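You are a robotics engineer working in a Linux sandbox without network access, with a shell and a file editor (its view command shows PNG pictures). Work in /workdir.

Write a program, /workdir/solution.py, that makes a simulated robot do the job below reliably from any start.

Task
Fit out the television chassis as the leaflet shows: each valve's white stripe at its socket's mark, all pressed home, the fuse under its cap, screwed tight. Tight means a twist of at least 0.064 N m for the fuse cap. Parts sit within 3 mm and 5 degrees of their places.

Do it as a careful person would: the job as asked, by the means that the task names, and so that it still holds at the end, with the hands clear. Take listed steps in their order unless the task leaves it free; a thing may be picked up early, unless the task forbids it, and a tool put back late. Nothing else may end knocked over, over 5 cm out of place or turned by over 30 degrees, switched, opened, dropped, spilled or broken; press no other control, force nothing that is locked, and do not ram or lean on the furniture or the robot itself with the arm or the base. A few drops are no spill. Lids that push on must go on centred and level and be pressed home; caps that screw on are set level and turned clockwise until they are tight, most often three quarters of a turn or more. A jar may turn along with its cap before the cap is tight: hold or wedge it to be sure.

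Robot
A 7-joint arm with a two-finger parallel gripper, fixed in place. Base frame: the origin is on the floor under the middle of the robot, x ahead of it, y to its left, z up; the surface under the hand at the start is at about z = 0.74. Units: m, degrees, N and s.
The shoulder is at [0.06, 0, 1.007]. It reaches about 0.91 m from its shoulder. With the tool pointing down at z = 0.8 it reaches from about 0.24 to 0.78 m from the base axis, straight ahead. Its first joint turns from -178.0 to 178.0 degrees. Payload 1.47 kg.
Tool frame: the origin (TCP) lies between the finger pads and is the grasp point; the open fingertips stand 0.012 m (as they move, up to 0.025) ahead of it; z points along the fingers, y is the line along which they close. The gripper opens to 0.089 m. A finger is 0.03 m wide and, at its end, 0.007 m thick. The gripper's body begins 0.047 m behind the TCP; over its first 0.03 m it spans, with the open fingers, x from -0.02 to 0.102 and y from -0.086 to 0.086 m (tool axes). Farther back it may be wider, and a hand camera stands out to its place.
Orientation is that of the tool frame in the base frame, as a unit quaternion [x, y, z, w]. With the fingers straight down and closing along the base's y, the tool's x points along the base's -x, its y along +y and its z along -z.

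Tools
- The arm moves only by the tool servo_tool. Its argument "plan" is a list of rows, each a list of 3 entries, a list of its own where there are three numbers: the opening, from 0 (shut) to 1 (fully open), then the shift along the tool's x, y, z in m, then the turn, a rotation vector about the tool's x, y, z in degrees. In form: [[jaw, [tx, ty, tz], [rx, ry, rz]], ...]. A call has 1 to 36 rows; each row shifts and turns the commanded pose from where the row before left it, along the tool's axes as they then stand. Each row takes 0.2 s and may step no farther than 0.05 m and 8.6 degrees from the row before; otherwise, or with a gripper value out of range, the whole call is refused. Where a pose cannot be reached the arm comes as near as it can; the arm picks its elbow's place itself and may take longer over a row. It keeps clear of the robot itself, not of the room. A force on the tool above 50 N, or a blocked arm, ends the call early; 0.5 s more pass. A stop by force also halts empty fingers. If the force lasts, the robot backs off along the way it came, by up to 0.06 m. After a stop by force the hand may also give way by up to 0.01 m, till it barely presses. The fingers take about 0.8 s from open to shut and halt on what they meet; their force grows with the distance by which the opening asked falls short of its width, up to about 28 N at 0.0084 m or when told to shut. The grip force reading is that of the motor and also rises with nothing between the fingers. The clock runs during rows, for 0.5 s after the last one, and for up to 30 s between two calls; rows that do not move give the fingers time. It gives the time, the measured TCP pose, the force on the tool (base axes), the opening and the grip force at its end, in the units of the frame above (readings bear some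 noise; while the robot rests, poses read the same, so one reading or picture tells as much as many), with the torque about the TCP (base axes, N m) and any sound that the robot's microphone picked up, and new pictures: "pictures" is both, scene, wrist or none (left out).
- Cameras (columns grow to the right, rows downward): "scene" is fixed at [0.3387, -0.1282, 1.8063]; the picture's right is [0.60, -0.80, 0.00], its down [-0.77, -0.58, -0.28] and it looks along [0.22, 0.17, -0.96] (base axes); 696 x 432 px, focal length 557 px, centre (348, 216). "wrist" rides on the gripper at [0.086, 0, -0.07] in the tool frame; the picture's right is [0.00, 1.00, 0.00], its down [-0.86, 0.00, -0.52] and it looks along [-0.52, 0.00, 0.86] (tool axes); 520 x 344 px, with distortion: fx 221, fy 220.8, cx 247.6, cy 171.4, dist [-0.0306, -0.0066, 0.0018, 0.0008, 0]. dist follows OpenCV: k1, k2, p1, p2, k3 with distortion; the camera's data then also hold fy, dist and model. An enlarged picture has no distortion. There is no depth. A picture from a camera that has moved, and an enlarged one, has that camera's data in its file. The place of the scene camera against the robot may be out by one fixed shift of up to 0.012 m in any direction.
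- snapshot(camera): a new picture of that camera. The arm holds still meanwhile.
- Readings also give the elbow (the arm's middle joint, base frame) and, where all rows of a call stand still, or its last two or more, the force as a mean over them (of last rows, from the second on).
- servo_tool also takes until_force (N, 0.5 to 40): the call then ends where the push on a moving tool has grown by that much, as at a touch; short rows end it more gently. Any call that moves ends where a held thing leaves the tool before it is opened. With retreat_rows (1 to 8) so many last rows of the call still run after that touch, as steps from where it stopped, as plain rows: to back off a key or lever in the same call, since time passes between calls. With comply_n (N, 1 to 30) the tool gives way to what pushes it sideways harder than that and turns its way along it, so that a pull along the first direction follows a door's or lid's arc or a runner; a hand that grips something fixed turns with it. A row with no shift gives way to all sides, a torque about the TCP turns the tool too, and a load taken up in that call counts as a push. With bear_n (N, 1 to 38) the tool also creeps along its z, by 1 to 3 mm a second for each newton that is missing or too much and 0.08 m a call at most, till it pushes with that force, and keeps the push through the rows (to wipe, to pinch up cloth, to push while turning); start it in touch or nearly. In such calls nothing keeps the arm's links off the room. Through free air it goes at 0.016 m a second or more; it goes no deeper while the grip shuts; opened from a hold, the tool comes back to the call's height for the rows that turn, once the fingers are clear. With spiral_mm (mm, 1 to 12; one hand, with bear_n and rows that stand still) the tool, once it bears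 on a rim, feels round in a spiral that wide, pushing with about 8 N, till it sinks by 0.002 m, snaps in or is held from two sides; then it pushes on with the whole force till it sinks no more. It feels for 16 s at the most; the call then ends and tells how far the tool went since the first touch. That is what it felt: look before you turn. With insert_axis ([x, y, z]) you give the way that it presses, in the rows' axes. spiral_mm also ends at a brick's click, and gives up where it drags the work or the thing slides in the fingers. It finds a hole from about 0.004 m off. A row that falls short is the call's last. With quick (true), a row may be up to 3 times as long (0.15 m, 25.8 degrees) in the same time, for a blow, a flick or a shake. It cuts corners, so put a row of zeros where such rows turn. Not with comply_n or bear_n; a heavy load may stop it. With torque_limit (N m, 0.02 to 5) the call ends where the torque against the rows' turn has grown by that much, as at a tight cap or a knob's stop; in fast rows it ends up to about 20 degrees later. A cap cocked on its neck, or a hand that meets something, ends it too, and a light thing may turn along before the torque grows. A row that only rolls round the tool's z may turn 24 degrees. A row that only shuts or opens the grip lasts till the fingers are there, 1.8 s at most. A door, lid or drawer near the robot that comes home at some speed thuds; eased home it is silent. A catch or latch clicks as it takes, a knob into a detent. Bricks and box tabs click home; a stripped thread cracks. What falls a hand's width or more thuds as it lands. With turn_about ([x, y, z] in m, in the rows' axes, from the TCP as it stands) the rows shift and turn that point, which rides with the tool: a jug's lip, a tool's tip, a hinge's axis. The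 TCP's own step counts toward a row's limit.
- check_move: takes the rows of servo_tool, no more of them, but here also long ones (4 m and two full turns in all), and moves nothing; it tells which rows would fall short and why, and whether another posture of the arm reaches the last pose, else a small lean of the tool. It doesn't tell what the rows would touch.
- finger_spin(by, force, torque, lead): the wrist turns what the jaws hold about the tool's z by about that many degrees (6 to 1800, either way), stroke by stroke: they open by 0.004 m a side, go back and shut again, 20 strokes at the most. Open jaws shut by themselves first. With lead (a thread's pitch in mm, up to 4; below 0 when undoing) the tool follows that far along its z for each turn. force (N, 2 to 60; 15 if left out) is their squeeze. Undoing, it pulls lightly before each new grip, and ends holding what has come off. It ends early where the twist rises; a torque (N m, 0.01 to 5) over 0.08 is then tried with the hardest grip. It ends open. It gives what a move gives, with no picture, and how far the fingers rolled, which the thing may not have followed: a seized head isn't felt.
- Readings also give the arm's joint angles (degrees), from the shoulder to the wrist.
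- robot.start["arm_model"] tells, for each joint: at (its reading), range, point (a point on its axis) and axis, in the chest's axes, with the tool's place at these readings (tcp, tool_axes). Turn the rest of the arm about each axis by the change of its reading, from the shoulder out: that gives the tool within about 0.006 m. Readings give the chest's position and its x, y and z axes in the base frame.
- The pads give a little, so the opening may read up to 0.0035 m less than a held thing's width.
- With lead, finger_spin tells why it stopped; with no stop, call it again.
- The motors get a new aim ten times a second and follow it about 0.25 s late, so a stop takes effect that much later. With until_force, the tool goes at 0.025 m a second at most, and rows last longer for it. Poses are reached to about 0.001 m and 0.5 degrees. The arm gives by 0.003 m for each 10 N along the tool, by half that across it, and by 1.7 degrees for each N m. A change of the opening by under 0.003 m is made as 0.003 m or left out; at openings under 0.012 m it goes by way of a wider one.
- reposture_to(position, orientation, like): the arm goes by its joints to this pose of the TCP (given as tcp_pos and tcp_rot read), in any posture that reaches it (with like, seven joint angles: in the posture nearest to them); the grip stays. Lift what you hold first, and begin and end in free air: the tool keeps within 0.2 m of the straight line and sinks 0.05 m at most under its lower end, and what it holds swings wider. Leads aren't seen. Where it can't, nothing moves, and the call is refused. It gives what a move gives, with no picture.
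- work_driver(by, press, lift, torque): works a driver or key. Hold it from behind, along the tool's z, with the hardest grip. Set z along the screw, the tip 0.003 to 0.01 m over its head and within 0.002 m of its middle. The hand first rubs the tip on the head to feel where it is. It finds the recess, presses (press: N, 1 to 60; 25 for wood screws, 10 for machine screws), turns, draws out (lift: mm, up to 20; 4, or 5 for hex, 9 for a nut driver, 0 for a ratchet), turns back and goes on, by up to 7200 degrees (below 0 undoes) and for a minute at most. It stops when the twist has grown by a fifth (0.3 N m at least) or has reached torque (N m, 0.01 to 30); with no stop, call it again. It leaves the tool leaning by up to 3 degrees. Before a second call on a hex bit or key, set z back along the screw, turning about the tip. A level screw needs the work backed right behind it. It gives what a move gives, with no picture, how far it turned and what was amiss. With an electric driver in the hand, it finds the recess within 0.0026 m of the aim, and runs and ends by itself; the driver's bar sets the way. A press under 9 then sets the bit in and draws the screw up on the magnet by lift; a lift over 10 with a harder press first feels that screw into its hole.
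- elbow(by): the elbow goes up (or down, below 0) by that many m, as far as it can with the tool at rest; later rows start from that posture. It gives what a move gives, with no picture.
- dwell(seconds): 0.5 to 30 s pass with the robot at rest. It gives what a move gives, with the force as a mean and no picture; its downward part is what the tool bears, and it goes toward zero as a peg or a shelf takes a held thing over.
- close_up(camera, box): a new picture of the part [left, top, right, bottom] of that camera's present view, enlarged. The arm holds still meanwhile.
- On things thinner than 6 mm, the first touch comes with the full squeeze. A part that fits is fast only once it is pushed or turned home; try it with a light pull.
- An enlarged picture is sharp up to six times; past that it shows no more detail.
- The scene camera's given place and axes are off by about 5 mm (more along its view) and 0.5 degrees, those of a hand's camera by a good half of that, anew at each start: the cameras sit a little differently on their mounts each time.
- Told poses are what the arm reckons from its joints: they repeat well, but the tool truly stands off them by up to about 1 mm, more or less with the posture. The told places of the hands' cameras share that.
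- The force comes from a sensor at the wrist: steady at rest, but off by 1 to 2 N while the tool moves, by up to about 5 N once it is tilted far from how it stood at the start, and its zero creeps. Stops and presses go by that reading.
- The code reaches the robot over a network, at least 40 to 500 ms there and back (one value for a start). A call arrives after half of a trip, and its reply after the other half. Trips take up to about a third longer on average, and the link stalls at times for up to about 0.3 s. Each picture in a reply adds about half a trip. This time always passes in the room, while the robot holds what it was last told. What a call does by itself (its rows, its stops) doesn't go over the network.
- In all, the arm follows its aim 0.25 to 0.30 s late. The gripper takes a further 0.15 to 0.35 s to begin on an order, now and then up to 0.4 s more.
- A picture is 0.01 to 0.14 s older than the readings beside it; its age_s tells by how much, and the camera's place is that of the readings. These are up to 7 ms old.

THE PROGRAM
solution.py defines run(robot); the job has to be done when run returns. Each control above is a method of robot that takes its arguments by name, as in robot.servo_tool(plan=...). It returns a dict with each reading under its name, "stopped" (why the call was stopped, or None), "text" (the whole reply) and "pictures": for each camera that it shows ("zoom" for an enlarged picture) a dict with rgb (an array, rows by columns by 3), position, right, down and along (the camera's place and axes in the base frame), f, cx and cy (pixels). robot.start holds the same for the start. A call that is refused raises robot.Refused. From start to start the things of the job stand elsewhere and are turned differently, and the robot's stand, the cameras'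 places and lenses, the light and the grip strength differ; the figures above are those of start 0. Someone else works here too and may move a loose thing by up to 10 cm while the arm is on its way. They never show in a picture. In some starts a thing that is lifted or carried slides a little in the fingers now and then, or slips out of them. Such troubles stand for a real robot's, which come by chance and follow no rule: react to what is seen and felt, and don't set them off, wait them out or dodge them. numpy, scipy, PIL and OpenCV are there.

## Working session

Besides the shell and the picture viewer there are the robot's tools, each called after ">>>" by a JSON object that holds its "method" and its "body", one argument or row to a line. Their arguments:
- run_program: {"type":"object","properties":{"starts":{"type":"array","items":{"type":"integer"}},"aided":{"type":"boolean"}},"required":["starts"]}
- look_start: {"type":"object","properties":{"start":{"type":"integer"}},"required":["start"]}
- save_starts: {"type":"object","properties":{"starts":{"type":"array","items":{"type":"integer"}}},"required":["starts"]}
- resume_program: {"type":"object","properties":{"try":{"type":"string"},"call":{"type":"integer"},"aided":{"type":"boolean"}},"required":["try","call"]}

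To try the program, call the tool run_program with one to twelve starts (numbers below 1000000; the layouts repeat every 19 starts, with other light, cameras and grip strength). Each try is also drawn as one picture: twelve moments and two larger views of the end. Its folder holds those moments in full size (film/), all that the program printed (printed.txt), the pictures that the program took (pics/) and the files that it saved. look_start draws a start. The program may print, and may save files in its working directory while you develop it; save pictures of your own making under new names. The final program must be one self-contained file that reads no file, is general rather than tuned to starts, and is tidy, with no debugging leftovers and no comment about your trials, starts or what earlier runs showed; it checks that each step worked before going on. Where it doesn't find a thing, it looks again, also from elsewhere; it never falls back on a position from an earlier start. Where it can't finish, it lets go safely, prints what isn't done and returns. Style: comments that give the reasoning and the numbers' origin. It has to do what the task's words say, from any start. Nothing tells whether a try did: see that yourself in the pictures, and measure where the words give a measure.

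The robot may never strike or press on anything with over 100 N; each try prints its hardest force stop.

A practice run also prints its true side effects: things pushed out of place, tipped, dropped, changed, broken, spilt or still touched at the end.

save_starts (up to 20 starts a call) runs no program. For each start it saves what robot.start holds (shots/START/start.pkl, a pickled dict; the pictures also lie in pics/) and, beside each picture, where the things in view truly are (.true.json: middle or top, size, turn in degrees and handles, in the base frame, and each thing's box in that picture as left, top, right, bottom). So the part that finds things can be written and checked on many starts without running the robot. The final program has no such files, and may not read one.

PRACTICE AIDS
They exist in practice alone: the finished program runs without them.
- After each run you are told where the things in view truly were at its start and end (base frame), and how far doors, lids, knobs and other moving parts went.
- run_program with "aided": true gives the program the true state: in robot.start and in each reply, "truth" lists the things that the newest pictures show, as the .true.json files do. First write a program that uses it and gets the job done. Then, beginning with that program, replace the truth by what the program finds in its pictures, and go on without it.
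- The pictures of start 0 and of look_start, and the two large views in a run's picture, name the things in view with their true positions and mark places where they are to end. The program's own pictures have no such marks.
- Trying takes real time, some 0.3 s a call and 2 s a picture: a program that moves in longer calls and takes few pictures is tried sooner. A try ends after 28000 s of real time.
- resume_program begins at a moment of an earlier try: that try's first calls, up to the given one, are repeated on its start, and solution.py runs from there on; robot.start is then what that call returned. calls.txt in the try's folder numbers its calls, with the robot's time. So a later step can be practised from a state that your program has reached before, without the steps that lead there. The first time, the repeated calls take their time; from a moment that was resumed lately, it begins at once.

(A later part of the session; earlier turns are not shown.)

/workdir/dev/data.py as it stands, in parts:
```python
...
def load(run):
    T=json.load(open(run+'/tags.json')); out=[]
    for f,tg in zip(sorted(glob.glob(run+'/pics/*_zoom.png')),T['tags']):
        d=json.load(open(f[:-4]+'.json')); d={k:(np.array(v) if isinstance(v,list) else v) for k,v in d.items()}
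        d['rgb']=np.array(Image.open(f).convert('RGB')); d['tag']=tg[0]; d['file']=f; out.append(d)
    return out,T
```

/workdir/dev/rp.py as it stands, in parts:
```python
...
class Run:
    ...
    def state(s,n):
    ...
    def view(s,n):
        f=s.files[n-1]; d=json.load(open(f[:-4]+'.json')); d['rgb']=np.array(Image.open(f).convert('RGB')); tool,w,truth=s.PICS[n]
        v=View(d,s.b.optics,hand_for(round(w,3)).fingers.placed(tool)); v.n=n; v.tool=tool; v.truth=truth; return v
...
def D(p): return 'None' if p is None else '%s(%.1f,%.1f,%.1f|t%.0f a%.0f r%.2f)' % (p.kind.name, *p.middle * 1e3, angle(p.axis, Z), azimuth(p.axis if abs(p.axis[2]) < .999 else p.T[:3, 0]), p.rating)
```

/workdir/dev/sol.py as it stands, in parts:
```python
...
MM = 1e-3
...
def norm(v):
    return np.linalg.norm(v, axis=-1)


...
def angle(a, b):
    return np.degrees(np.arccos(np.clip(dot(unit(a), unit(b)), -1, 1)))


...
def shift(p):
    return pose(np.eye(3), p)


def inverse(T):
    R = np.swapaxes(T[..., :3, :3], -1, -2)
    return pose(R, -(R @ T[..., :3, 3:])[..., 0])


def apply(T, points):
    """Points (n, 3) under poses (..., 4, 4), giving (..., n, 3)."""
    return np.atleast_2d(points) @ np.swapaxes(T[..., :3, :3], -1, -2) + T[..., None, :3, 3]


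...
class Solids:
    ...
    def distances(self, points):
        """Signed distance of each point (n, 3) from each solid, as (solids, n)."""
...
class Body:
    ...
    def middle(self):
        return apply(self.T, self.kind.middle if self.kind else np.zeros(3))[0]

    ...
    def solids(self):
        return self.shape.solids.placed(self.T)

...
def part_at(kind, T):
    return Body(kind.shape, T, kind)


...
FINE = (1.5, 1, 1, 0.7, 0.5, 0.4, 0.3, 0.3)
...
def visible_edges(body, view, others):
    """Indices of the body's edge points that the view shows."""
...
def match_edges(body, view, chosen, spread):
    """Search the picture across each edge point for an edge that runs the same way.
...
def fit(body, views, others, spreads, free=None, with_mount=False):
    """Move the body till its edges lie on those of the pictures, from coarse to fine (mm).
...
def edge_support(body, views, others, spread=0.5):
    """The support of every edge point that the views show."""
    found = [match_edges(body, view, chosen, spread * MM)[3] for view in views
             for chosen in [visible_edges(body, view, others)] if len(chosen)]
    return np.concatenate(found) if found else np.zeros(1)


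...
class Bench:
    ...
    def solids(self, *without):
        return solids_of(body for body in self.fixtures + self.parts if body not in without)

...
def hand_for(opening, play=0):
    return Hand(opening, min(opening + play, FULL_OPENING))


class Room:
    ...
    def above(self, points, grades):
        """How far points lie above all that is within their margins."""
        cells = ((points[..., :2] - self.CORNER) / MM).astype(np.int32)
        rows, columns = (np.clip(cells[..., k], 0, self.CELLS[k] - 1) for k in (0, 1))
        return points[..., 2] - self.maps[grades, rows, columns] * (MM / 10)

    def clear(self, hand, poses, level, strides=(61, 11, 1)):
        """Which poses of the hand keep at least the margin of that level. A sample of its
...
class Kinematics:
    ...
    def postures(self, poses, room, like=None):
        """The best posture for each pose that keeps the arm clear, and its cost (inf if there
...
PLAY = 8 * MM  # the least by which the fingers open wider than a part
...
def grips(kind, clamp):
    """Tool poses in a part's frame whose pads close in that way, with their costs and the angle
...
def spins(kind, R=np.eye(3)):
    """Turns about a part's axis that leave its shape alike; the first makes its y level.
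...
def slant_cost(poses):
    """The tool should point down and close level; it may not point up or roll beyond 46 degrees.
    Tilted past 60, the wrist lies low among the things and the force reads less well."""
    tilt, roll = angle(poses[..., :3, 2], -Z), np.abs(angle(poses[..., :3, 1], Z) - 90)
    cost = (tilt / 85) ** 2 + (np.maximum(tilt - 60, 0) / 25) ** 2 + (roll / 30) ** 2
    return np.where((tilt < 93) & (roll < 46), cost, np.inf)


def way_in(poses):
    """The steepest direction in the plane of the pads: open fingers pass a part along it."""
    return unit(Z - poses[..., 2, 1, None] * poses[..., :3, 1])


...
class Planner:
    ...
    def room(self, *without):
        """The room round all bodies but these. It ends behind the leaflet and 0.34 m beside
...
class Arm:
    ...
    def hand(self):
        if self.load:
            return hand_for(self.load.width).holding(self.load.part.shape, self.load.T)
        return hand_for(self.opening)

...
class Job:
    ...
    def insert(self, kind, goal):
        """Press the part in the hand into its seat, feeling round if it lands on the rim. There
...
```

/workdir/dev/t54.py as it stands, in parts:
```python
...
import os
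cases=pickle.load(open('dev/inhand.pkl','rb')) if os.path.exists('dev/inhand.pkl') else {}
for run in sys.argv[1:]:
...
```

View /workdir/dev/m.png

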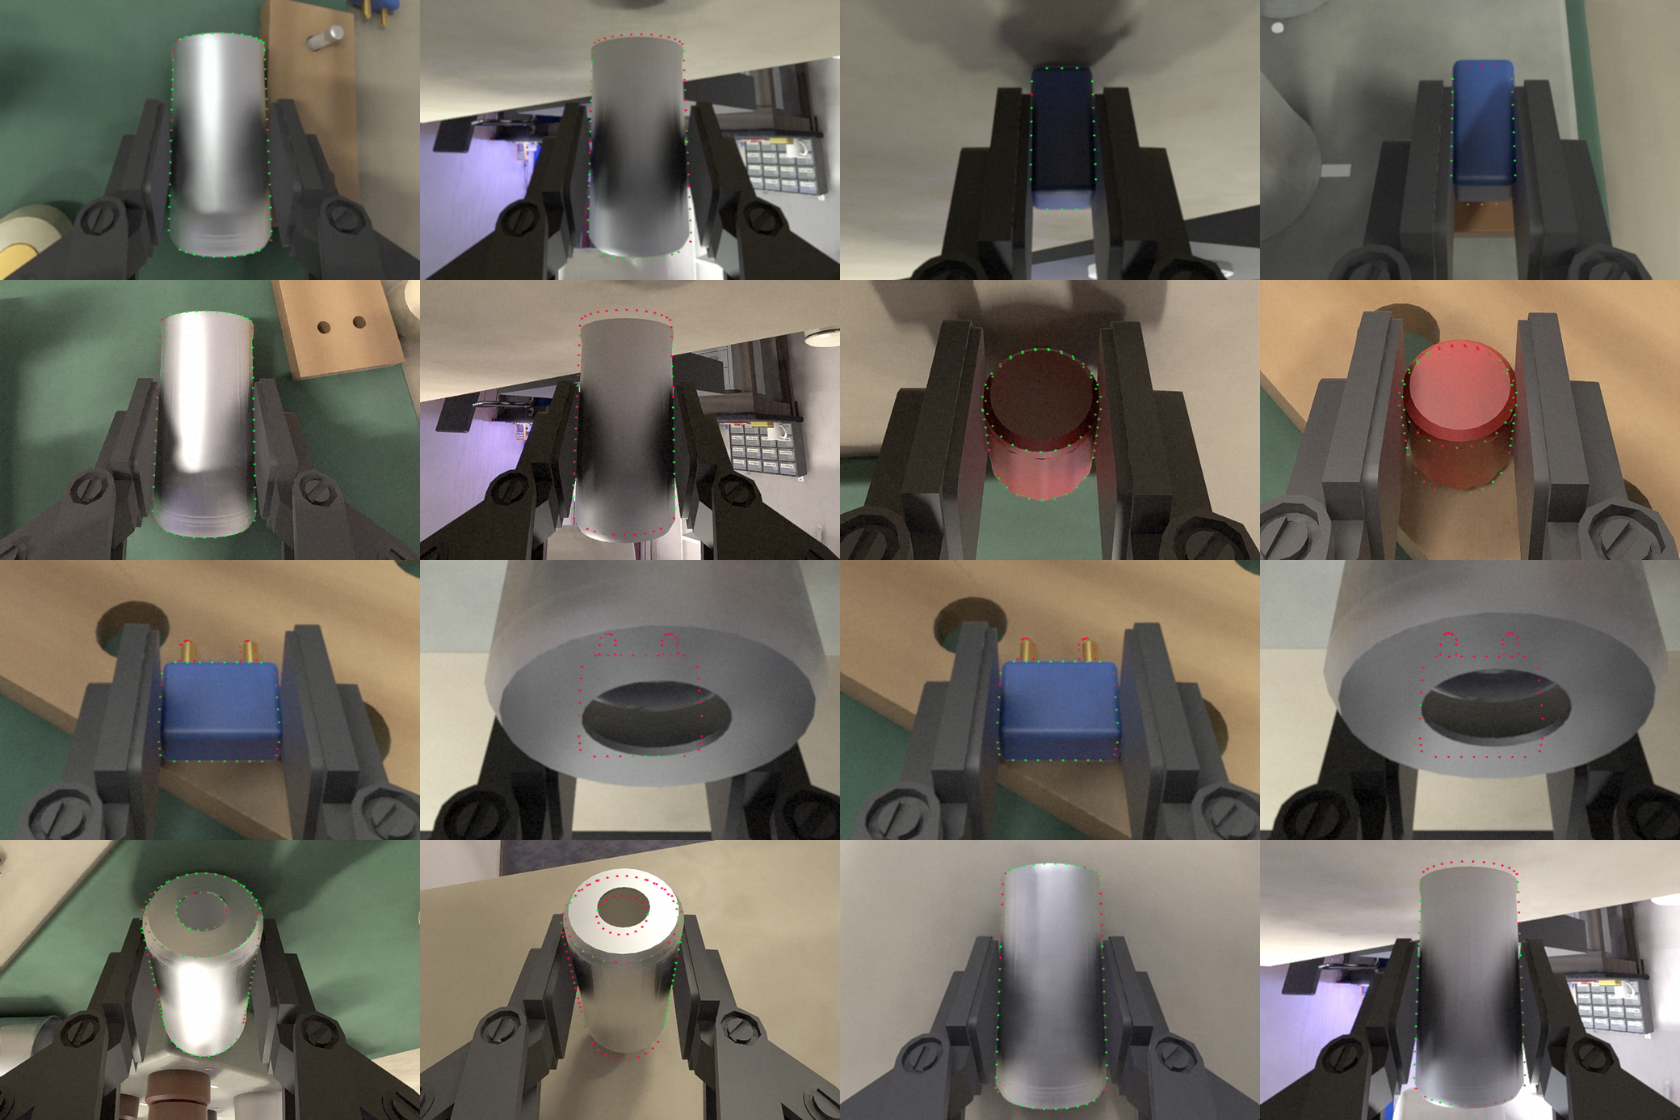

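```bash
cd /workdir; cat > dev/t55.py <<'E'
# support profiles along the slide directions
import sys; sys.path.insert(0,'dev')
from rp import *
cases=pickle.load(open('dev/inhand.pkl','rb')); out={}; RS={}
S=np.arange(-12,12.1,.5)
for i,((run,n),c) in enumerate(cases.items()):
    if i%2!=int(sys.argv[1]): continue
    if run not in RS: RS={run:Run(run)}
    R=RS[run]; b,part=R.state(n); kind=part.kind; v=R.view(c['pic']); views=[v]; others=b.solids().near(part.middle[None],.2); axes=v.tool[:3,:3]
    first=next(m for m in range(c['pick'],n+1) if R.S[m]['tag']=='slid')
    ups=way_in(v.tool),axes@(way_in(c['lifted'])@c['lifted'][:3,:3])
    refs=v.tool@R.S[first]['seems'],v.tool@inverse(c['grip'])
    prof=np.zeros((2,2,len(S))); cnt=0
    for a,T in enumerate(refs):
        ch=visible_edges(part_at(kind,T),v,others); cnt=len(ch)
        if cnt<5: continue
        for d,up in enumerate(ups):
            for k,s in enumerate(S): prof[a,d,k]=match_edges(part_at(kind,shift(-s*MM*up)@T),v,ch,.5*MM)[3].mean()
    bp=np.r_[np.c_[axes.T[::2],np.zeros((2,3))],[np.r_[0,0,0,axes[:,1]]]]
    f3=[edge_support(fit(part_at(kind,T),views,others,FINE,bp),views,others).mean() for T in refs]
    out[run,n]=dict(prof=prof,cnt=cnt,ups=np.array(ups)@axes,f3=f3,**c)
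pickle.dump(out,open('dev/prof%s.pkl'%sys.argv[1],'wb'))
E
time (python3 dev/t55.py 0 & python3 dev/t55.py 1; wait)
cat > dev/t56.py <<'E'
import pickle,numpy as np
C={**pickle.load(open('dev/prof0.pkl','rb')),**pickle.load(open('dev/prof1.pkl','rb'))}
S=np.arange(-12,12.1,.5)
def rule(prof,refs,lo,gain,off=0):
    s=S+off; res=[]
    for a in refs:
        near=prof[a][:,np.abs(s)<=lo-1].max(); m=(s>=lo)&(s<=9); far=prof[a][:,m]
        d,k=np.unravel_index(far.argmax(),far.shape); res.append((far.max()-near,s[m][k],d))
    g=min(r[0] for r in res)
    return (np.mean([r[1] for r in res]),res[0][2]) if g>gain else (0,0)
for refs in ((0,),(1,),(0,1)):
  for lo in (2.5,3,3.5,4):
    for gain in (.08,.15):
        fp=0; tp={4:[],6:[],8:[]}; n=0
        for key,c in C.items():
            if c['cnt']<20: continue
            n+=1; s,d=rule(c['prof'],refs,lo,gain)
            if s and np.linalg.norm(c['t']+s*c['ups'][d])>max(2.5,np.linalg.norm(c['t'])): fp+=1
            if np.linalg.norm(c['t'])<2:
                for o in tp:
                    p=c['prof'][:,[0,0]]; s,d=rule(p,refs,lo,gain,o); tp[o].append(abs(s-o)<2.5)
        print(refs,lo,gain,'fp',fp,'of',n,{o:round(np.mean(v),2) for o,v in tp.items()})
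f=np.array([c['f3'] for c in C.values() if c['cnt']>=20]); print(np.sort(f[:,0])[:8],np.sort(f[:,1])[:8],np.sort(f.max(1))[:8])
E
python3 dev/t56.py
```

```text
(0,) 2.5 0.08 fp 5 of 536 {4: np.float64(0.73), 6: np.float64(0.85), 8: np.float64(0.86)}
(0,) 2.5 0.15 fp 2 of 536 {4: np.float64(0.57), 6: np.float64(0.76), 8: np.float64(0.78)}
(0,) 3 0.08 fp 2 of 536 {4: np.float64(0.65), 6: np.float64(0.85), 8: np.float64(0.86)}
(0,) 3 0.15 fp 0 of 536 {4: np.float64(0.46), 6: np.float64(0.73), 8: np.float64(0.78)}
(0,) 3.5 0.08 fp 0 of 536 {4: np.float64(0.52), 6: np.float64(0.83), 8: np.float64(0.86)}
(0,) 3.5 0.15 fp 0 of 536 {4: np.float64(0.35), 6: np.float64(0.69), 8: np.float64(0.77)}
(0,) 4 0.08 fp 0 of 536 {4: np.float64(0.36), 6: np.float64(0.79), 8: np.float64(0.85)}
(0,) 4 0.15 fp 0 of 536 {4: np.float64(0.21), 6: np.float64(0.64), 8: np.float64(0.77)}
(1,) 2.5 0.08 fp 12 of 536 {4: np.float64(0.58), 6: np.float64(0.76), 8: np.float64(0.81)}
(1,) 2.5 0.15 fp 5 of 536 {4: np.float64(0.37), 6: np.float64(0.63), 8: np.float64(0.72)}
(1,) 3 0.08 fp 9 of 536 {4: np.float64(0.42), 6: np.float64(0.74), 8: np.float64(0.8)}
(1,) 3 0.15 fp 4 of 536 {4: np.float64(0.29), 6: np.float64(0.59), 8: np.float64(0.72)}
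(1,) 3.5 0.08 fp 7 of 536 {4: np.float64(0.28), 6: np.float64(0.71), 8: np.float64(0.79)}
(1,) 3.5 0.15 fp 2 of 536 {4: np.float64(0.15), 6: np.float64(0.55), 8: np.float64(0.7)}
(1,) 4 0.08 fp 3 of 536 {4: np.float64(0.13), 6: np.float64(0.67), 8: np.float64(0.79)}
(1,) 4 0.15 fp 1 of 536 {4: np.float64(0.07), 6: np.float64(0.48), 8: np.float64(0.69)}
(0, 1) 2.5 0.08 fp 0 of 536 {4: np.float64(0.51), 6: np.float64(0.81), 8: np.float64(0.85)}
(0, 1) 2.5 0.15 fp 0 of 536 {4: np.float64(0.32), 6: np.float64(0.65), 8: np.float64(0.75)}
(0, 1) 3 0.08 fp 0 of 536 {4: np.float64(0.35), 6: np.float64(0.78), 8: np.float64(0.84)}
(0, 1) 3 0.15 fp 0 of 536 {4: np.float64(0.22), 6: np.float64(0.59), 8: np.float64(0.74)}
(0, 1) 3.5 0.08 fp 0 of 536 {4: np.float64(0.2), 6: np.float64(0.7), 8: np.float64(0.83)}
(0, 1) 3.5 0.15 fp 0 of 536 {4: np.float64(0.08), 6: np.float64(0.52), 8: np.float64(0.72)}
(0, 1) 4 0.08 fp 0 of 536 {4: np.float64(0.05), 6: np.float64(0.63), 8: np.float64(0.81)}
(0, 1) 4 0.15 fp 0 of 536 {4: np.float64(0.03), 6: np.float64(0.45), 8: np.float64(0.69)}
[0.305401   0.41105533 0.45297194 0.45694718 0.45999063 0.46302937
 0.47118397 0.47379362] [0.3057069  0.40255875 0.44743399 0.45683343 0.461995   0.46316949
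 0.4713671  0.47265918] [0.3057069  0.41105533 0.45297194 0.45694718 0.461995   0.46316949
 0.4713671  0.47379362]
real	0m18.678s
user	0m34.680s
sys	0m1.699s
```

```bash
cd /workdir; cat src/50_space.py src/60_plan.py
```

```text
# ---------------------------------------------------------------------------------------------
# The robot's shape and reach, and the free room round it
# ---------------------------------------------------------------------------------------------

FULL_OPENING = 88.9 * MM


def knuckle_angle(opening):
    """Each finger rides on a 55 mm link, which points straight ahead at an opening of 18 mm."""
    return np.arccos((opening / MM / 2 - 9) / 55)


def fingertip(opening):
    """How far the fingertips stand ahead of the TCP: 12 mm when open, 25 mm at the most."""
    return (55 * np.sin(knuckle_angle(opening)) - 30) * MM


class Hand:
    """Solids that enclose the gripper at all openings from narrow to wide, and points on them.

    Each point has a grade, the least margin that it must keep (see Room): the fingers may come
    closest to things, then their links, then the body, camera and wrist.
    """

    def __init__(self, narrow, wide):
        inner, outer, tip = narrow / MM / 2, wide / MM / 2, fingertip(narrow) / MM
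        elbow = 35 + 54.5 * np.cos(knuckle_angle(wide) - np.radians(30))  # 86 mm when open
        fingers, links = Shape(), Shape()
        for side in (1, -1):
            fingers.solid((-16, side * inner, tip - 10), (16, side * (outer + 8), tip))
            fingers.solid((-16, side * inner, tip - 38), (16, side * (outer + 11.5), tip - 10))
            links.solid((-16, side * inner, tip - 53), (16, side * (outer + 20), tip - 38))
            links.solid((-16, side * inner, -47), (16, side * (outer + 34), tip - 53))
        links.solid((-18, -elbow, -100), (18, elbow, min(tip - 62, -47)))
        body = (Shape().solid((-22, -53, -77), (22, 53, -47)).solid((-38, -53, -150), (38, 53, -77))
                .solid((72, -16, -100), (106, 16, -62)).solid((38, -12, -140), (80, 12, -85))
                .solid((-56, -18, -150), (-38, 18, -81)).rod(58, -180, -150).rod(46, -290, -180))
        self.fingers = Solids.join([fingers.solids, links.solids])
        skins = fingers.solids.skin(7 * MM), links.solids.skin(14 * MM), body.solids.skin(28 * MM)
        self.points = np.concatenate(skins)
        self.grades = np.repeat([0, 1, 2], [len(skin) for skin in skins])

    def holding(self, shape, T):
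        """This hand with a shape held at the pose T in the tool's frame."""
        hand, skin = copy.copy(self), apply(T, shape.solids.skin(8 * MM))
        hand.points, hand.grades = np.r_[self.points, skin], np.r_[self.grades, [0] * len(skin)]
        return hand


@functools.cache
def hand_for(opening, play=0):
    return Hand(opening, min(opening + play, FULL_OPENING))


class Room:
    """Free room as maps of heights, one for each margin. Nothing on the bench overhangs, so
    whatever is clear here can also be lifted straight up."""
    CORNER, CELLS = np.array([-0.1, -0.9]), (1300, 1800)  # cells of 1 mm
    ASIDE, ABOVE = (2, 4, 8, 16, 64), (1, 2, 6, 14, 60)  # margins in mm; the last is the arm's
    TIGHT, SNUG, ROOMY, AIRY, ARM = range(5)

    def __init__(self, outlines, floor, limits):
        """outlines: sets of points, each blocking all under its hull; limits: the same for the
        part of the floor that is free at all."""
        def paint(outline, height):
            corners = ((outline[:, :2] - self.CORNER) / MM - 0.5)[:, ::-1] * 16
            cv2.fillConvexPoly(heights, cv2.convexHull(corners.astype(np.int32)),
                               height / MM * 10, shift=4)

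        heights = np.full(self.CELLS, 30000, np.int16)  # in tenths of a mm
        paint(limits, floor)
        for outline in sorted(outlines, key=lambda outline: outline[:, 2].max()):
            paint(outline, outline[:, 2].max())
        octagon = np.ones((5, 5), np.uint8)
        octagon[::4, ::4] = 0
        maps = []
        for aside, above in zip(np.diff((0, *self.ASIDE)), self.ABOVE):
            heights = cv2.dilate(heights, octagon, iterations=int(aside) // 2)
            maps.append(heights + 10 * above)
        self.maps = np.array(maps)

    def above(self, points, grades):
        """How far points lie above all that is within their margins."""
        cells = ((points[..., :2] - self.CORNER) / MM).astype(np.int32)
        rows, columns = (np.clip(cells[..., k], 0, self.CELLS[k] - 1) for k in (0, 1))
        return points[..., 2] - self.maps[grades, rows, columns] * (MM / 10)

    def clear(self, hand, poses, level, strides=(61, 11, 1)):
        """Which poses of the hand keep at least the margin of that level. A sample of its
        points weeds out most of the others quickly."""
        clear = np.ones(len(poses), bool)
        grades = np.maximum(hand.grades, level)
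        for stride in strides:
            left = np.flatnonzero(clear)
            for some in np.array_split(left, len(left) // (500 * stride) + 1):
                points = apply(poses[some], hand.points[::stride])
                clear[some] = self.above(points, grades[::stride]).min(1) > 0
        return clear

    def level(self, hand, poses):
        """The highest level at which each pose is clear, or -1."""
        levels = np.full(len(poses), -1)
        for level in range(self.ARM):
            left = np.flatnonzero(levels == level - 1)
            levels[left] += self.clear(hand, poses[left], level)
        return levels


class Kinematics:
    """The arm as robot.start describes it. The third joint is kept at zero, so that upper arm
    and forearm lie in one upright plane and the elbow stays high."""

    def __init__(self, start, tool):
        model = start["arm_model"]
        chest = pose(np.transpose(start["chest axes"]), start["chest position"])
        self.start_joints, self.start_tool = np.array(model["at"]), tool
        self.points = apply(chest, np.array(model["point"]))
        self.axes = unit(model["axis"] @ chest[:3, :3].T)
        self.low, self.high = np.array(model["range"]).T + [[6], [-6]]  # room for fine moves
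        self.high[3], self.low[5] = 164, -62  # beyond these the hand comes near the arm itself
        self.shoulder, elbow, wrist = self.points[[1, 3, 5]]
        self.upper, self.lower = norm(elbow - self.shoulder), norm(wrist - elbow)
        self.upper_skew = np.radians(angle(elbow - self.shoulder, self.axes[2]))
        self.lower_skew = np.radians(angle(wrist - elbow, self.axes[4]))
        offset = apply(inverse(tool), wrist)[0]
        self.back, self.aside = -offset[2], norm(offset[:2])  # the wrist lies off the tool's axis

    def forward(self, joints):
        """Tool poses of postures (n, 7), and points along the core of forearm and wrist."""
        T, points, axes = np.eye(4), [], []
        for point, axis, change in zip(self.points, self.axes, (joints - self.start_joints).T):
            R = turn(axis, change)
            T = T @ pose(R, point - R @ point)
            points.append(apply(T, point)[:, 0])
            axes.append(T[:, :3, :3] @ axis)
        core = [points[5] - back * axes[4] + side * axes[5]
                for back, side in ((0, -0.04), (0, 0.04), (0.1, -0.03), (0.1, 0.03), (0.2, 0))]
        return T @ self.start_tool, np.stack(core, 1)

    def plausible(self, poses):
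        """A quick test that rules out most poses that are too far or too near."""
        reach = poses[:, :3, 3] - self.back * poses[:, :3, 2] - self.shoulder
        return (norm(reach) < self.upper + self.lower + self.aside) & (norm(reach[:, :2]) > 0.17)

    def arm_for(self, poses, phases):
        """Joints 1, 2 and 4, the forearm's axis and the sixth joint's axis, if the wrist lies
        off the tool's axis at these phases (which are readings of the last joint)."""
        x, y, z = (poses[..., :3, k] for k in range(3))
        out = np.cos(phases)[..., None] * x - np.sin(phases)[..., None] * y
        reach = poses[..., :3, 3] - self.back * z - self.aside * out - self.shoulder
        span = norm(reach)
        bend = np.arccos(np.clip((span ** 2 - self.upper ** 2 - self.lower ** 2)
                                 / (2 * self.upper * self.lower), -1, 1))
        first = np.arctan2(reach[..., 1], reach[..., 0])
        second = (np.arccos(reach[..., 2] / span) - self.upper_skew
                  - np.arctan2(self.lower * np.sin(bend), self.upper + self.lower * np.cos(bend)))
        fourth = bend + self.upper_skew + self.lower_skew
        pitch = second + fourth
        forearm = np.stack([np.sin(pitch) * np.cos(first), np.sin(pitch) * np.sin(first),
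                            np.cos(pitch)], -1)
        return first, second, fourth, forearm, cross(out, z)

    def solve(self, poses):
        """All postures that reach the poses: for each, the number of its pose and the joints.
        They lie at the phases where the sixth joint's axis is square to the forearm."""
        phases = np.linspace(-np.pi, np.pi, 25)
        skew = dot(*self.arm_for(poses[:, None], phases)[3:])
        numbers, k = np.nonzero(skew[:, :-1] * skew[:, 1:] < 0)
        share = skew[numbers, k] / (skew[numbers, k] - skew[numbers, k + 1])
        last = phases[k] + share * (phases[1] - phases[0])
        first, second, fourth, forearm, hinge = self.arm_for(poses[numbers], last)
        left, z = heading(np.degrees(first) + 90), poses[numbers, :3, 2]
        fifth = np.arctan2(dot(cross(left, hinge), forearm), dot(left, hinge))
        sixth = np.arctan2(dot(cross(forearm, z), hinge), dot(forearm, z))
        joints = np.degrees(np.c_[first, second, 0 * first, fourth, fifth, sixth, last])
        good = ((joints > self.low) & (joints < self.high)).all(1)
        good &= joints[:, 3] > np.degrees(self.upper_skew + self.lower_skew) + 12  # not stretched
        return numbers[good], joints[good]

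    def postures(self, poses, room, like=None):
        """The best posture for each pose that keeps the arm clear, and its cost (inf if there
        is none). Postures cost where the wrist is twisted or nearly straight, where the arm is
        nearly stretched or folded, and by their distance from the posture like."""
        numbers, joints = self.solve(poses)
        best, costs = np.zeros((len(poses), 7)), np.full(len(poses), np.inf)
        if len(joints):
            cost = ((joints[:, 4] / 120) ** 2 + 0.2 * (joints[:, 6] / 150) ** 4
                    + np.maximum(1 - np.abs(joints[:, 5]) / 25, 0) * 0.5
                    + np.maximum(np.abs(joints[:, 3] - 100) - 50, 0) / 20)
            if like is not None:
                cost += np.abs(joints - (like if like.ndim == 1 else like[numbers])).max(1) / 100
            cost[room.above(self.forward(joints)[1], Room.ARM).min(1) < 0] = np.inf
            order = np.argsort(-cost)  # of several values for one place, the last one stays
            best[numbers[order]], costs[numbers[order]] = joints[order], cost[order]
        return best, costs
# ---------------------------------------------------------------------------------------------
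# Planning: how to hold a part, where to put it, and from where to look
# ---------------------------------------------------------------------------------------------

STEEP = 16  # the most by which a grip may lean that presses a part right home
PLAY = 8 * MM  # the least by which the fingers open wider than a part
SHOVE = 35 * MM  # how far a part is pushed to get it clear of its neighbours
LEVEL_COSTS = np.array([0.9, 0.35, 0.1, 0, np.inf])  # tight to airy; level -1 is the last
RISES = (0, 0), (-5, 0), (-10, 0), (-12, 8), (-18, 0), (-24, 14), (-30, 0), (-42, 20)  # joints 2, 4


@functools.cache
def grips(kind, clamp):
    """Tool poses in a part's frame whose pads close in that way, with their costs and the angle
    between tool and axis. A grip costs by how little of the part lies well inside the pads."""
    tip, heights = fingertip(clamp.width), clamp.contacts[:, 2]
    sideways = np.array([2, 3.5, 5, 7.5, 10, 12.5, 15, 20]) * MM  # finer for shallow grips
    pitch, x, z = grid(clamp.pitches, np.r_[-sideways, 0, sideways],
                       np.arange(heights.min() - 0.02, heights.max() + 0.02, clamp.step)).T
    poses = pose(turn(Y, pitch + 180), np.c_[x, 0 * x, z]) @ shift(-tip * Z)
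    across, _, along = np.moveaxis(apply(inverse(poses), clamp.contacts), -1, 0)
    depth = np.minimum(16 * MM - np.abs(across), np.minimum(tip - along, along - tip + 0.032))
    holds = np.clip((depth / MM - 1) / 5.5, 0, 1) / len(np.unique(clamp.contacts[:, 0]))
    held = holds.sum(1) + 1e-9
    lever = np.abs(holds @ heights / held - apply(inverse(clamp.frame), kind.middle)[0, 2])
    costs = 6 / np.minimum(held, 24) + 12 * lever + 20 * np.abs(dot(holds, across)) / held
    poses, costs = clamp.frame @ poses[held > 3], costs[held > 3]
    # The rest of the part must keep clear of the pads, the links and the palm.
    across, aside, along = np.moveaxis(apply(inverse(poses), kind.shape.solids.skin(8 * MM)), -1, 0)
    wider = (np.abs(aside) > clamp.width / 2 + MM) & (np.abs(across) < 17 * MM)
    limits = np.where(wider, tip + MM, np.where(np.abs(across) < 0.02, tip - 0.048, -0.042))
    fits = (along > limits).all(1)
    return poses[fits], costs[fits], angle(poses[fits, :3, 2], -Z).round(1)


def spins(kind, R=np.eye(3)):
    """Turns about a part's axis that leave its shape alike; the first makes its y level.
    For a lying part they roll the tool, which matters more, so their steps are finer."""
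    if kind is SELECTOR:
        return pose(turn(Z, np.array([0.0, 180])), np.zeros(3))
    first = azimuth(R[2]) if abs(R[2, 2]) < 0.999 else 0
    return pose(turn(Z, first + np.arange(0, 360, 15 if abs(R[2, 2]) > 0.5 else 5)), np.zeros(3))


def slant_cost(poses):
    """The tool should point down and close level; it may not point up or roll beyond 46 degrees.
    Tilted past 60, the wrist lies low among the things and the force reads less well."""
    tilt, roll = angle(poses[..., :3, 2], -Z), np.abs(angle(poses[..., :3, 1], Z) - 90)
    cost = (tilt / 85) ** 2 + (np.maximum(tilt - 60, 0) / 25) ** 2 + (roll / 30) ** 2
    return np.where((tilt < 93) & (roll < 46), cost, np.inf)


def way_in(poses):
    """The steepest direction in the plane of the pads: open fingers pass a part along it."""
    return unit(Z - poses[..., 2, 1, None] * poses[..., :3, 1])


class Aim:
    """Poses that a part might be put in, each with its price, on the body ground. seat is the
    number of its seat if that is its home; pitches limit the angle between tool and axis; the
    part may be let go as much as slack above the pose."""

    def __init__(self, ground, targets, prices, pitches=(0, 180), seat=None, slack=0.0):
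        self.ground, self.pitches, self.seat, self.slack = ground, pitches, seat, slack
        self.targets = np.reshape(targets, (-1, 4, 4))
        self.prices = prices + np.zeros(len(self.targets))


class Move:
    """A part taken with a grip (the tool's pose in its frame) to one of an aim's targets."""

    def __init__(self, part, aim):
        self.part, self.aim, self.cost = part, aim, np.inf
        self.keyed = aim.seat is not None and part.kind in VALVES  # else it may arrive spun
< truncated lines 270-344 >
...lamp, room, limit):
        """Try a clamp's grips for a move, in the order of the least that they can cost."""
        part, aim, kind = move.part, move.aim, move.part.kind
        table, costs, pitch = grips(kind, clamp)
        allowed = (aim.pitches[0] <= pitch) & (pitch <= aim.pitches[1])
        table, costs = table[allowed], costs[allowed] + aim.prices.min()
        turned = spins(kind, part.T[:3, :3])[:, None] @ table
        slants = slant_cost(part.T @ turned)
        arriving = turned if move.keyed else spins(kind)[:, None] @ table
        bounds = costs + slants.min(0) + slant_cost(aim.targets[0] @ arriving).min(0)
        order = np.argsort(bounds)[:np.isfinite(bounds).sum()]
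        hand = hand_for(clamp.width, PLAY)
        for some in np.array_split(order, len(order) // 60 + 1):
            limit = min(limit, move.cost)
            if not len(some) or bounds[some[0]] >= limit:
                break
            pick_joints, picks = self.rate(part.T @ turned[:, some], costs[some] + slants[:, some],
                                           room, hand, limit)
            good = np.isfinite(picks.min(0))
            if not good.any():
                continue
            some, pick_joints, picks = some[good], pick_joints[:, good], picks[:, good]
            places = shift(aim.slack * Z) @ aim.targets[:, None, None] @ arriving[:, some]
            so_far = (picks if move.keyed else picks.min(0)) + slant_cost(places)
            so_far += (aim.prices - aim.prices.min())[:, None, None]
            place_joints, totals = self.rate(places, so_far, room, hand, limit, first_only=True)
            if totals.min() < limit:
                k, s, j = np.unravel_index(totals.argmin(), totals.shape)
                spin = s if move.keyed else picks[:, j].argmin()
                move.cost, move.grip, move.width = totals.min(), turned[spin, some[j]], clamp.width
                move.target = aim.targets[k] @ arriving[s, some[j]] @ inverse(move.grip)
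                move.pick_joints, move.place_joints = pick_joints[spin, j], place_joints[k, s, j]

    def open_spots(self, part, count):
        """The best few free places on the bare table or mat, and their prices: they should be
        well away from other things and at an easy reach of about 0.42 m."""
        bench = self.bench
        places = bench.bare[norm(bench.bare - part.middle) > 0.04]
        gaps = bench.solids(bench.table, bench.mat, part).distances(places + 0.015 * Z).min(0)
        prices = (12 * np.maximum(0.11 - gaps, 0) + 4 * np.abs(self.reach(places) - 0.42)
                  + 0.5 * norm(places - part.middle))
        best = np.argsort(prices)[:count]
        best = best[gaps[best] > part.kind.size + 0.01]
        return places[best], prices[best]

    def raised_spots(self, part, ground, spots):
        """Those of a fixture's spots (in its frame, mm) that are free and within the reach of a
        tool that points straight down, and their prices."""
        places = apply(ground.T, np.array(spots) * MM)
        gaps = solids_of(self.bench.parts).distances(places + 0.015 * Z).min(0)
        good = (gaps > part.kind.width / 2 + 0.006) & (self.reach(places) < 0.7)
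        return places[good], self.reach(places[good]) + 8 * np.maximum(0.06 - gaps[good], 0)

    def reach(self, places):
        return norm((places - self.kinematics.shoulder)[..., :2])

    def flat_spots(self, part):
        """For each body that a part may be set down on: the body, its spots and their prices.
        On a ledge, a small part can be held with the tool lower down than on the table."""
        bench = self.bench
        ledges = (bench.rack, RACK_LEDGES), (bench.chassis, CHASSIS_LEDGES)
        return [(bench.table, *self.open_spots(part, 8))] + [
            (ground, *self.raised_spots(part, ground, spots))
            for ground, spots in ledges if part.kind.small]

    def home_aims(self, part, seat):
        """Home, best in a grip from straight above. Small parts may be held far aslant; they
        are then only set in loosely, since the fingers would meet the seat, and pressed later."""
        kind, chassis, home = part.kind, self.bench.chassis, self.bench.seat_pose(part.kind, seat)
        aims = [Aim(chassis, home, 0, (0, 1), seat), Aim(chassis, home, 0.7, (2, STEEP), seat),
                Aim(chassis, home, 1.2, (STEEP, 93), seat, kind.loose)]
        return aims[:1 if kind is FUSE_CAP else 2 + kind.small]  # screwing needs a straight grip

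    def standing_aims(self, part):
        """Upright, from where a grip from above can take it home. Valves stand in the rack."""
        spots = self.flat_spots(part) if part.kind in (CAN, TOP_CAP, FUSE_CAP, KNOB) else []
        if part.kind in VALVES:
            spots = [(self.bench.rack, *self.raised_spots(part, self.bench.rack, RACK_HOLES))]
        price = 4 if part.axis[2] > 0.999 else 1  # what stands already gains little
        return [Aim(ground, shift(places), prices + price, (0, 93), slack=MM)
                for ground, places, prices in spots if len(places)]

    def lying_aims(self, part, slack):
        """Lying at any heading; the selector can do so on its broad or its narrow side."""
        for side in [turn(Y, 90), turn(X, 90)][:1 + (part.kind is SELECTOR)]:
            turns = turn(Z, np.arange(0, 360, 30.0))[:, None] @ side
            lift = lowest(part.kind, side) * Z
            for ground, places, prices in self.flat_spots(part):
                if len(places):
                    yield Aim(ground, pose(turns, places[:4] + lift) @ shift(-part.kind.middle),
                              np.tile(prices[:4], len(turns)), slack=slack)

    def detour(self, part, rest, goal, room, limit):
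        """The first of two moves, which lays the part down so that the second can reach the goal;
        it bears the cost of both. The second is planned backward. Mostly one of the two is the
        hard one, so each in turn chooses where the part is to lie."""
        there = part_at(part.kind, shift(goal.slack * Z) @ goal.targets[goal.prices.argmin()])
        price = goal.prices.min() + 0.5
        onward = self.best_move(there, Aim(None, rest.targets, rest.prices + price, goal.pitches),
                                room, limit - 1)
        if onward.cost == np.inf:
            return onward
        fitted = self.best_move(part, Aim(rest.ground, onward.target, onward.cost, slack=rest.slack),
                                room, limit)
        first = self.best_move(part, rest, room, min(limit, fitted.cost) - onward.cost + 1)
        if first.cost < np.inf:
            first.cost = self.best_move(there, Aim(None, first.target, first.cost + price,
                                                   goal.pitches), room, limit).cost
        return cheapest([fitted, first])

    def next_move(self, part, seat=None, without=()):
        """The best next move for a part on its way to that seat, or, with no seat, to a place
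        where it is handy. A valve goes home only from standing, with its stripe measured."""
        room, kind = self.room(part, *without), part.kind
        standing = self.standing_aims(part)
        ready = seat is not None and (kind not in VALVES or part.keyed)
        best = Move(part, Aim(None, [], 0))
        for aim in (self.home_aims(part, seat) if ready else []) + standing:
            best = cheapest([best, self.best_move(part, aim, room, best.cost)])
        goals = standing + self.home_aims(part, seat or 0)[2:]
        # Only if nothing else will do is a small part let go as much as 12 mm above the ground.
        for slack, bar in [(4 * MM, 4.5), (12 * MM, 100)][:1 + kind.small]:
            if best.cost > bar:
                for rest, goal in itertools.product(self.lying_aims(part, slack), goals):
                    best = cheapest([best, self.detour(part, rest, goal, room, best.cost)])
        return best

    def shove(self, part):
        """For a part that cannot be gripped where it is: the tool pose and posture from which the
        shut fingertips can push it into freer room, and the way they then go; or None."""
        others, skin = self.bench.solids(part), part.solids.skin(5 * MM)
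        walls = others.only(others.outlines()[..., 2].max(1) > skin[:, 2].min() + 3 * MM)
        way, spin, tilt, height = grid(
            np.arange(0, 360, 15), np.arange(0, 360, 90), (0, 15, 30, 45),
            np.arange(skin[:, 2].min() + 3 * MM, skin[:, 2].max() - 3 * MM, 3 * MM)[:8]).T
        ahead = heading(way)
        ends = part.middle + SHOVE * ahead
        costs = (40 * np.maximum(0.06 - walls.distances(ends).min(0), 0) + (tilt / 45) ** 2
                 + 20 * np.abs(self.reach(ends) - 0.45) + 60 * (height - height.min()))
        for direction in np.unique(way):
            swept = np.concatenate([skin + share * SHOVE * heading(direction) for share in (0.3, 0.6, 1)])
            costs[way == direction] += np.inf if walls.distances(swept).min() < -MM else 0
        R = (turn(heading(azimuth(part.middle - self.kinematics.shoulder) - 90), tilt)
             @ turn(Z, way + spin) @ turn(X, 180))
        run_up = (ahead @ (part.middle - skin).T).max(1) + 0.022
        tips = (part.middle - run_up[:, None] * ahead) * [1, 1, 0] + height[:, None] * Z
        starts, hand = pose(R, tips) @ shift(-fingertip(0) * Z), hand_for(0)
        joints, costs = self.rate(starts, costs, self.room(), hand, np.inf)
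        room = self.room(part)
        for k in np.argsort(costs)[:np.isfinite(costs).sum()]:
            stroke = (SHOVE + 0.012) * ahead[k]
            path = shift(np.linspace(0, 1, 12)[:, None] * stroke) @ starts[k]
            if (room.clear(hand, path, Room.TIGHT).all()
                    and np.abs(self.kinematics.postures(path, room, joints[k])[0] - joints[k]).max() < 25):
                return starts[k], joints[k], stroke
        return None

    def viewpoint(self, place, wish, radius, distances, camera, joints, part=None, facing=None):
        """A tool pose and posture from which the camera sees a place, or None.

        wish is the direction toward the camera, facing the heading of the tool's x if that
        matters. What lies within radius of the place should show above the fingers: between
        -7 and 40 degrees off the tool's axis. Directions cost by how much of the part is hidden.
        """
        tilts, turns = grid(np.arange(0, 71, 10), np.arange(0, 360, 15)).T
        directions = np.r_[[wish], turn(Z, turns) @ turn(Y, tilts) @ Z]
        directions = np.unique(directions[angle(directions, wish) < 36].round(6), axis=0)
        costs = (angle(directions, wish) / 16) ** 2
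        if part:
            skin, others = part.solids.skin(0.01), self.bench.solids(part)
            for k, direction in enumerate(directions):
                front = skin[(skin - part.middle) @ direction > -0.2 * part.kind.size]
                costs[k] += 6 * others.hide(front, place + distances[0] * direction).mean()
        half = min(np.degrees(np.arctan(radius / distances[0])), 23.5)
        k, distance, ray, roll = grid(np.arange(len(directions)), distances,
                                      np.linspace(half - 7, 40 - half, 3), np.arange(0, 360, 15)).T
        k = k.astype(int)
        R = swing(Z, directions)[k] @ turn(Z, roll) @ turn(X, 180) @ turn(Y, ray)
        poses = pose(R, place + distance[:, None] * directions[k]) @ shift(-camera[:3, 3])
        costs = costs[k] + 10 * (distance - distances[0]) + (angle(R[:, :, 2], -Z) / 70) ** 2
        if facing is not None:
            costs += (wrap(roll - facing) / 40) ** 2
        room, hand, best, least = self.room(), hand_for(FULL_OPENING), None, np.inf
        order = np.argsort(costs)
        for some in np.array_split(order, len(order) // 700 + 1):
            if costs[some[0]] > least - 0.3:
                break
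            some = some[self.kinematics.plausible(poses[some])]
            postures, extra = self.kinematics.postures(poses[some], room, joints)
            totals = costs[some] + extra
            good = np.flatnonzero(totals < least)
            good = good[room.clear(hand, poses[some[good]], Room.AIRY)]
            if len(good):
                k = good[totals[good].argmin()]
                best, least = (poses[some[k]], postures[k]), totals[k]
        return best

    def way_out(self, tool, joints, room, hand):
        """The nearest pose on the way up from this one that is well clear, or else the
        clearest that the arm reaches, and its posture."""
        poses = shift(np.arange(0, 0.2, 0.005)[:, None] * way_in(tool)) @ tool
        postures, costs = self.kinematics.postures(poses, room, joints)
        steps = np.abs(np.diff(postures, axis=0, prepend=postures[:1])).max(1)
        reached = np.logical_and.accumulate(np.isfinite(costs) & (steps < 10)).sum()
        if not reached:
            return tool, joints
        levels = room.level(hand, poses[:reached])
        k = min(levels.argmax() + 1, reached - 1) if levels.max() >= 0 else reached - 1
        return poses[k], postures[k]

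    def route(self, start, end, room, hand):
        """Postures to go through, straight in the joints, from start to end; None if there is
        no way. Where the straight way is blocked, the arm rises at one end or both."""
        def leg(a, b, level):
            poses, core = self.kinematics.forward(np.linspace(a, b, int(np.abs(b - a).max()) + 3))
            if level >= 0 and not (room.clear(hand, poses, level).all()
                                   and room.above(core, Room.ARM).min() > -0.02):
                return None
            # reposture_to takes another way if the tool would stray 0.2 m or sink 0.05 m.
            tips = poses[:, :3, 3]
            if (norm(tips - np.linspace(tips[0], tips[-1], len(tips))).max() > 0.12
                    or tips[:, 2].min() < tips[[0, -1], 2].min() - 0.03):
                return leg(a, (a + b) / 2, -1) + leg((a + b) / 2, b, -1)
            return [b] if np.abs(b - a).max() > 0 else []

        def raised(joints):
            tool, core = self.kinematics.forward(joints[None])
            level = room.level(hand, tool)[0] if room.above(core, Room.ARM).min() > -0.02 else -1
            for second, fourth in RISES:
                high = joints + [0, second, 0, fourth, 0, 0, 0]
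                within = np.clip(high, self.kinematics.low, self.kinematics.high) == high
                if within[high != joints].all() and leg(joints, high, level) is not None:
                    yield -second, high

        pairs = sorted(itertools.product(raised(start), raised(end)),
                       key=lambda pair: pair[0][0] + pair[1][0])
        for level in (Room.AIRY, Room.ROOMY):
            for (_, a), (_, b) in pairs:
                middle = leg(a, b, level)
                if middle is not None:
                    return leg(start, a, -1) + middle + leg(b, end, -1) or [end]
        return None
```

```bash
cd /workdir; sed -n 72,152p src/60_plan.py; cat dev/ps2.py
```

```text
    def __init__(self, part, aim):
        self.part, self.aim, self.cost = part, aim, np.inf
        self.keyed = aim.seat is not None and part.kind in VALVES  # else it may arrive spun
        self.grip = self.width = self.target = self.pick_joints = self.place_joints = None


def cheapest(moves):
    return min(moves, key=lambda move: move.cost)


class Planner:
    def __init__(self, bench, kinematics):
        self.bench, self.kinematics = bench, kinematics
        self.spent = []  # tool poses that have led nowhere; those like them cost more

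    def room(self, *without):
        """The room round all bodies but these. It ends behind the leaflet and 0.34 m beside
        the mat, where the walls are. Until the bench is known, it is taken as full."""
        bench, shoulder = self.bench, self.kinematics.shoulder
        stand = Shape().rod(120, -300, 70).solids.placed(shift(shoulder))
        outlines = [*stand.outlines()]
        if bench.leaflet and bench.mat and bench.parts:
            outlines += [*bench.solids(bench.table, bench.leaflet, *without).outlines()]
            corners = apply(bench.leaflet.T, LEAFLET_CORNERS)
            outlines += [*np.linspace(corners[[0, 1, 4, 5]], corners[[2, 3, 2, 3]], 60)]
            floor, back, middle = bench.table.T[2, 3], corners[:, 0].max() + 0.02, bench.mat.middle
        elif bench.chassis:
            middle = bench.chassis.middle
            floor, back = middle[2] + 0.1, middle[0] + 0.27
        else:
            floor, back, middle = 0.92, 0.85, np.zeros(3)
        return Room(outlines, floor, grid((-0.1, back), middle[1] + np.array([-0.63, 0.7]), [0]))

    def posture_costs(self, poses, room, like=None):
        """Postures and their costs for poses from which the arm can also rise by 5 cm."""
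        joints, costs = self.kinematics.postures(poses, room, like)
        good = np.isfinite(costs)
        raised, extra = self.kinematics.postures(shift(0.05 * Z) @ poses[good], room, joints[good])
        swing_ = np.abs(raised - joints[good]).max(1)
        costs[good] += np.where(np.isfinite(extra) & (swing_ < 40), (swing_ / 40) ** 2, np.inf)
        return joints, costs

    def margin_costs(self, poses, room, hand):
        """What the nearness of things costs at these poses and on the way in."""
        levels = room.level(hand, poses)
        for back in (0.015, 0.04):
            rolled = (levels >= 0) & (np.abs(poses[:, 2, 1]) > 0.05)
            before = shift(back * way_in(poses[rolled])) @ poses[rolled]
            levels[rolled] = np.minimum(levels[rolled], room.level(hand, before))
        return LEVEL_COSTS[levels]

    def rate(self, poses, costs, room, hand, limit, first_only=False, like=None):
        """Add to the costs of tool poses those of posture and margins; inf where the sum is
        not under the limit. With first_only, just the cheapest is sure to be worked out."""
        shape = costs.shape
        poses, costs = poses.reshape(-1, 4, 4), costs.ravel()
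        left = np.flatnonzero((costs < limit) & self.kinematics.plausible(poses))
        left = left[room.clear(hand, poses[left], Room.TIGHT, strides=(61, 11))]
        joints, totals = np.zeros((len(poses), 7)), np.full(len(poses), np.inf)
        joints[left], extra = self.posture_costs(poses[left], room, like)
        costs = costs[left] + extra
        for spent in self.spent:
            costs += 1.5 * (np.abs((poses[left] - spent) * [1, 1, 1, 8]).max((1, 2)) < 0.2)
        for some in np.array_split(np.argsort(costs), len(costs) // 150 + 1):
            some = some[costs[some] < (min(limit, totals.min()) if first_only else limit)]
            if not len(some):
                break
            totals[left[some]] = costs[some] + self.margin_costs(poses[left[some]], room, hand)
        return joints.reshape(shape + (7,)), totals.reshape(shape)

    def best_move(self, part, aim, room, limit=np.inf):
        """The cheapest move under the limit for this aim; its cost is inf if there is none."""
        move = Move(part, aim)
        for clamp in part.kind.clamps:
            self.improve(move, clamp, room, limit)
        return move

    def improve(self, move, clamp, room, limit):
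        """Try a clamp's grips for a move, in the order of the least that they can cost."""
        part, aim, kind = move.part, move.aim, move.part.kind
        table, costs, pitch = grips(kind, clamp)
# random disturbances: a part is moved by up to 10 cm to a free place / dropped lying anywhere
from ps import *
rng=np.random.default_rng(int(sys.argv[1])); t0=time.time(); bad=0; n=0
while time.time()-t0<float(sys.argv[2]):
    lay=rng.choice(list(L)); b,P=world(lay); kind=ORDER[rng.integers(len(ORDER))]
    for k in ORDER[:ORDER.index(kind)]:
        for s,p in enumerate([p for p in b.parts if p.kind is k]): p.T=b.seat_pose(k,s); p.seat=s
    ps=[p for p in b.parts if p.kind is kind]
    if not ps: continue
    for s,p in enumerate(ps[1:]): p.T=b.seat_pose(kind,s); p.seat=s
    part=ps[0]; seat=kind.count-1; drop=rng.random()<.5
    for _ in range(100):
        if drop:
            R=turn(Z,rng.uniform(0,360))@turn(Y,90); xy=part.middle+(b.seat_pose(kind,seat)[:3,3]-part.middle)*rng.random()+rng.normal(0,.04,3)
        else:
            R=turn(Z,rng.uniform(-40,40))@part.T[:3,:3]; xy=part.middle+heading(rng.uniform(0,360))*rng.uniform(.03,.1)
            if abs(R[2,2])<.9: R=turn(Z,azimuth(R[:,2]))@turn(Y,90)
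            else: R=turn(Y,180*(R[2,2]<0))
        g=solids_of([b.mat,b.rack,b.block,b.chassis]).only([0,1,2,3]).top(xy[None],b.table.T[2,3])[0]
        q=part_at(kind,pose(R,[*xy[:2],g+lowest(kind,R)])@shift(-kind.middle))
        gap=b.solids(part).distances(q.solids.skin(.005)).min()
        if gap>-.0005 and P.reach(q.middle)<.88: break
    else: continue
    part.T=q.T; n+=1; log=[]
    for i in range(5):
        part.keyed=part.axis[2]>.999; t=time.time(); m=P.next_move(part,seat)
        if m.cost==np.inf:
            bad+=1; print('NONE lay',lay,'drop' if drop else 'moved',i,D(part),'r %.3f'%P.reach(part.middle),'near %.0f'%(1e3*b.solids(part,b.table,b.mat).distances(part.solids.skin(.005)+.002*Z).min()),flush=True); break
        if kind is FUSE and drop: show(b,m,time.time()-t)
        part.T=m.target
        if m.aim.seat is not None: break
    else: print('LOOP',lay,D(q))
print(n,'cases',bad,'bad')
```

```bash
cd /workdir; cat > dev/t57.py <<'E'
import sys; sys.path.insert(0,'dev')
from rp import *
R=Run('022_5'); b,part=R.state(159); P=R.P; room=P.room(part); kind=part.kind
print(D(part), b.leaflet.T[:3,3], b.chassis.T[:3,3])
for clamp in kind.clamps:
    table,costs,pitch=grips(kind,clamp)
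    T=(part.T@(spins(kind,part.T[:3,:3])[:,None]@table)).reshape(-1,4,4)
    s=slant_cost(T); T=T[np.isfinite(s)]; hand=hand_for(clamp.width,PLAY)
    ok=room.clear(hand,T,0); print(len(table),len(T),ok.sum())
    if ok.any():
        j,c=R.kin.postures(T[ok],room); print(np.isfinite(c).sum(), angle(T[ok][np.isfinite(c),:3,2],-Z)[:20])
    some=T[::max(1,len(T)//3000)]
    a=room.above(apply(some,hand.points),hand.grades); k=a.min(1).argsort()[-3:]
    for i in k: print(a[i].min(),hand.points[a[i].argmin()]*1e3,some[i][:3,2],some[i][:3,0])
E
python3 dev/t57.py
cat > dev/t58.py <<'E'
import sys; sys.path.insert(0,'dev')
from rp import *
R=Run('021_2'); b,part=R.state(112); T=R.st['tool']; hand=hand_for(.038+.018)
for body in b.fixtures+b.parts:
    d=body.solids.distances(apply(T,hand.points)).min(0)
    if d.min()<.02: print(body.kind.name if body.kind else body.middle, d.min()*1e3, hand.points[d.argmin()]*1e3)
print(T)
E
python3 dev/t58.py; grep -n -B3 -A3 "stopped in row 4" runs/021_start2/calls.txt | cut -c1-300 | head -20
```

```text
screening can(687.3,50.8,766.0|t90 a102 r0.00) [0.77 0.11 0.74] [0.57 0.08 0.78]
2758 56316 6
0 []
-0.0043141936048741725 [ 16.   -31.    24.08] [-0.45  0.17 -0.88] [-0.1   0.97  0.23]
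-0.0030520120236262605 [-16.   -31.    24.08] [-0.32 -0.58 -0.75] [ 0.43 -0.79  0.43]
-0.001363650018714524 [106. -16. -62.] [-0.39  0.64 -0.66] [-0.09 -0.74 -0.66]
167 6179 71
0 []
0.012108242014218007 [-16.   -48.5   17.63] [-0.49 -0.11 -0.87] [-0.85 -0.18  0.5 ]
0.013028315443283311 [-16.   -48.5   17.63] [-0.41 -0.09 -0.91] [-0.89 -0.19  0.42]
0.014108242014218009 [-16.   -48.5   17.63] [-0.49 -0.11 -0.87] [-0.85 -0.18  0.5 ]
[ 0.59 -0.03  0.75] 19.520477664431994 [16.   36.   21.61]
[ 0.57 -0.02  0.79] 4.069812538175954 [ 16.   -39.5   11.61]
screening can 13.961527419530162 [ 38. -53. -77.]
screening can 9.541292759797631 [16.   28.   21.61]
[[ 0.96  0.02 -0.26  0.48]
 [ 0.04 -1.    0.08 -0.23]
 [-0.26 -0.09 -0.96  0.8 ]
 [ 0.    0.    0.    1.  ]]
```

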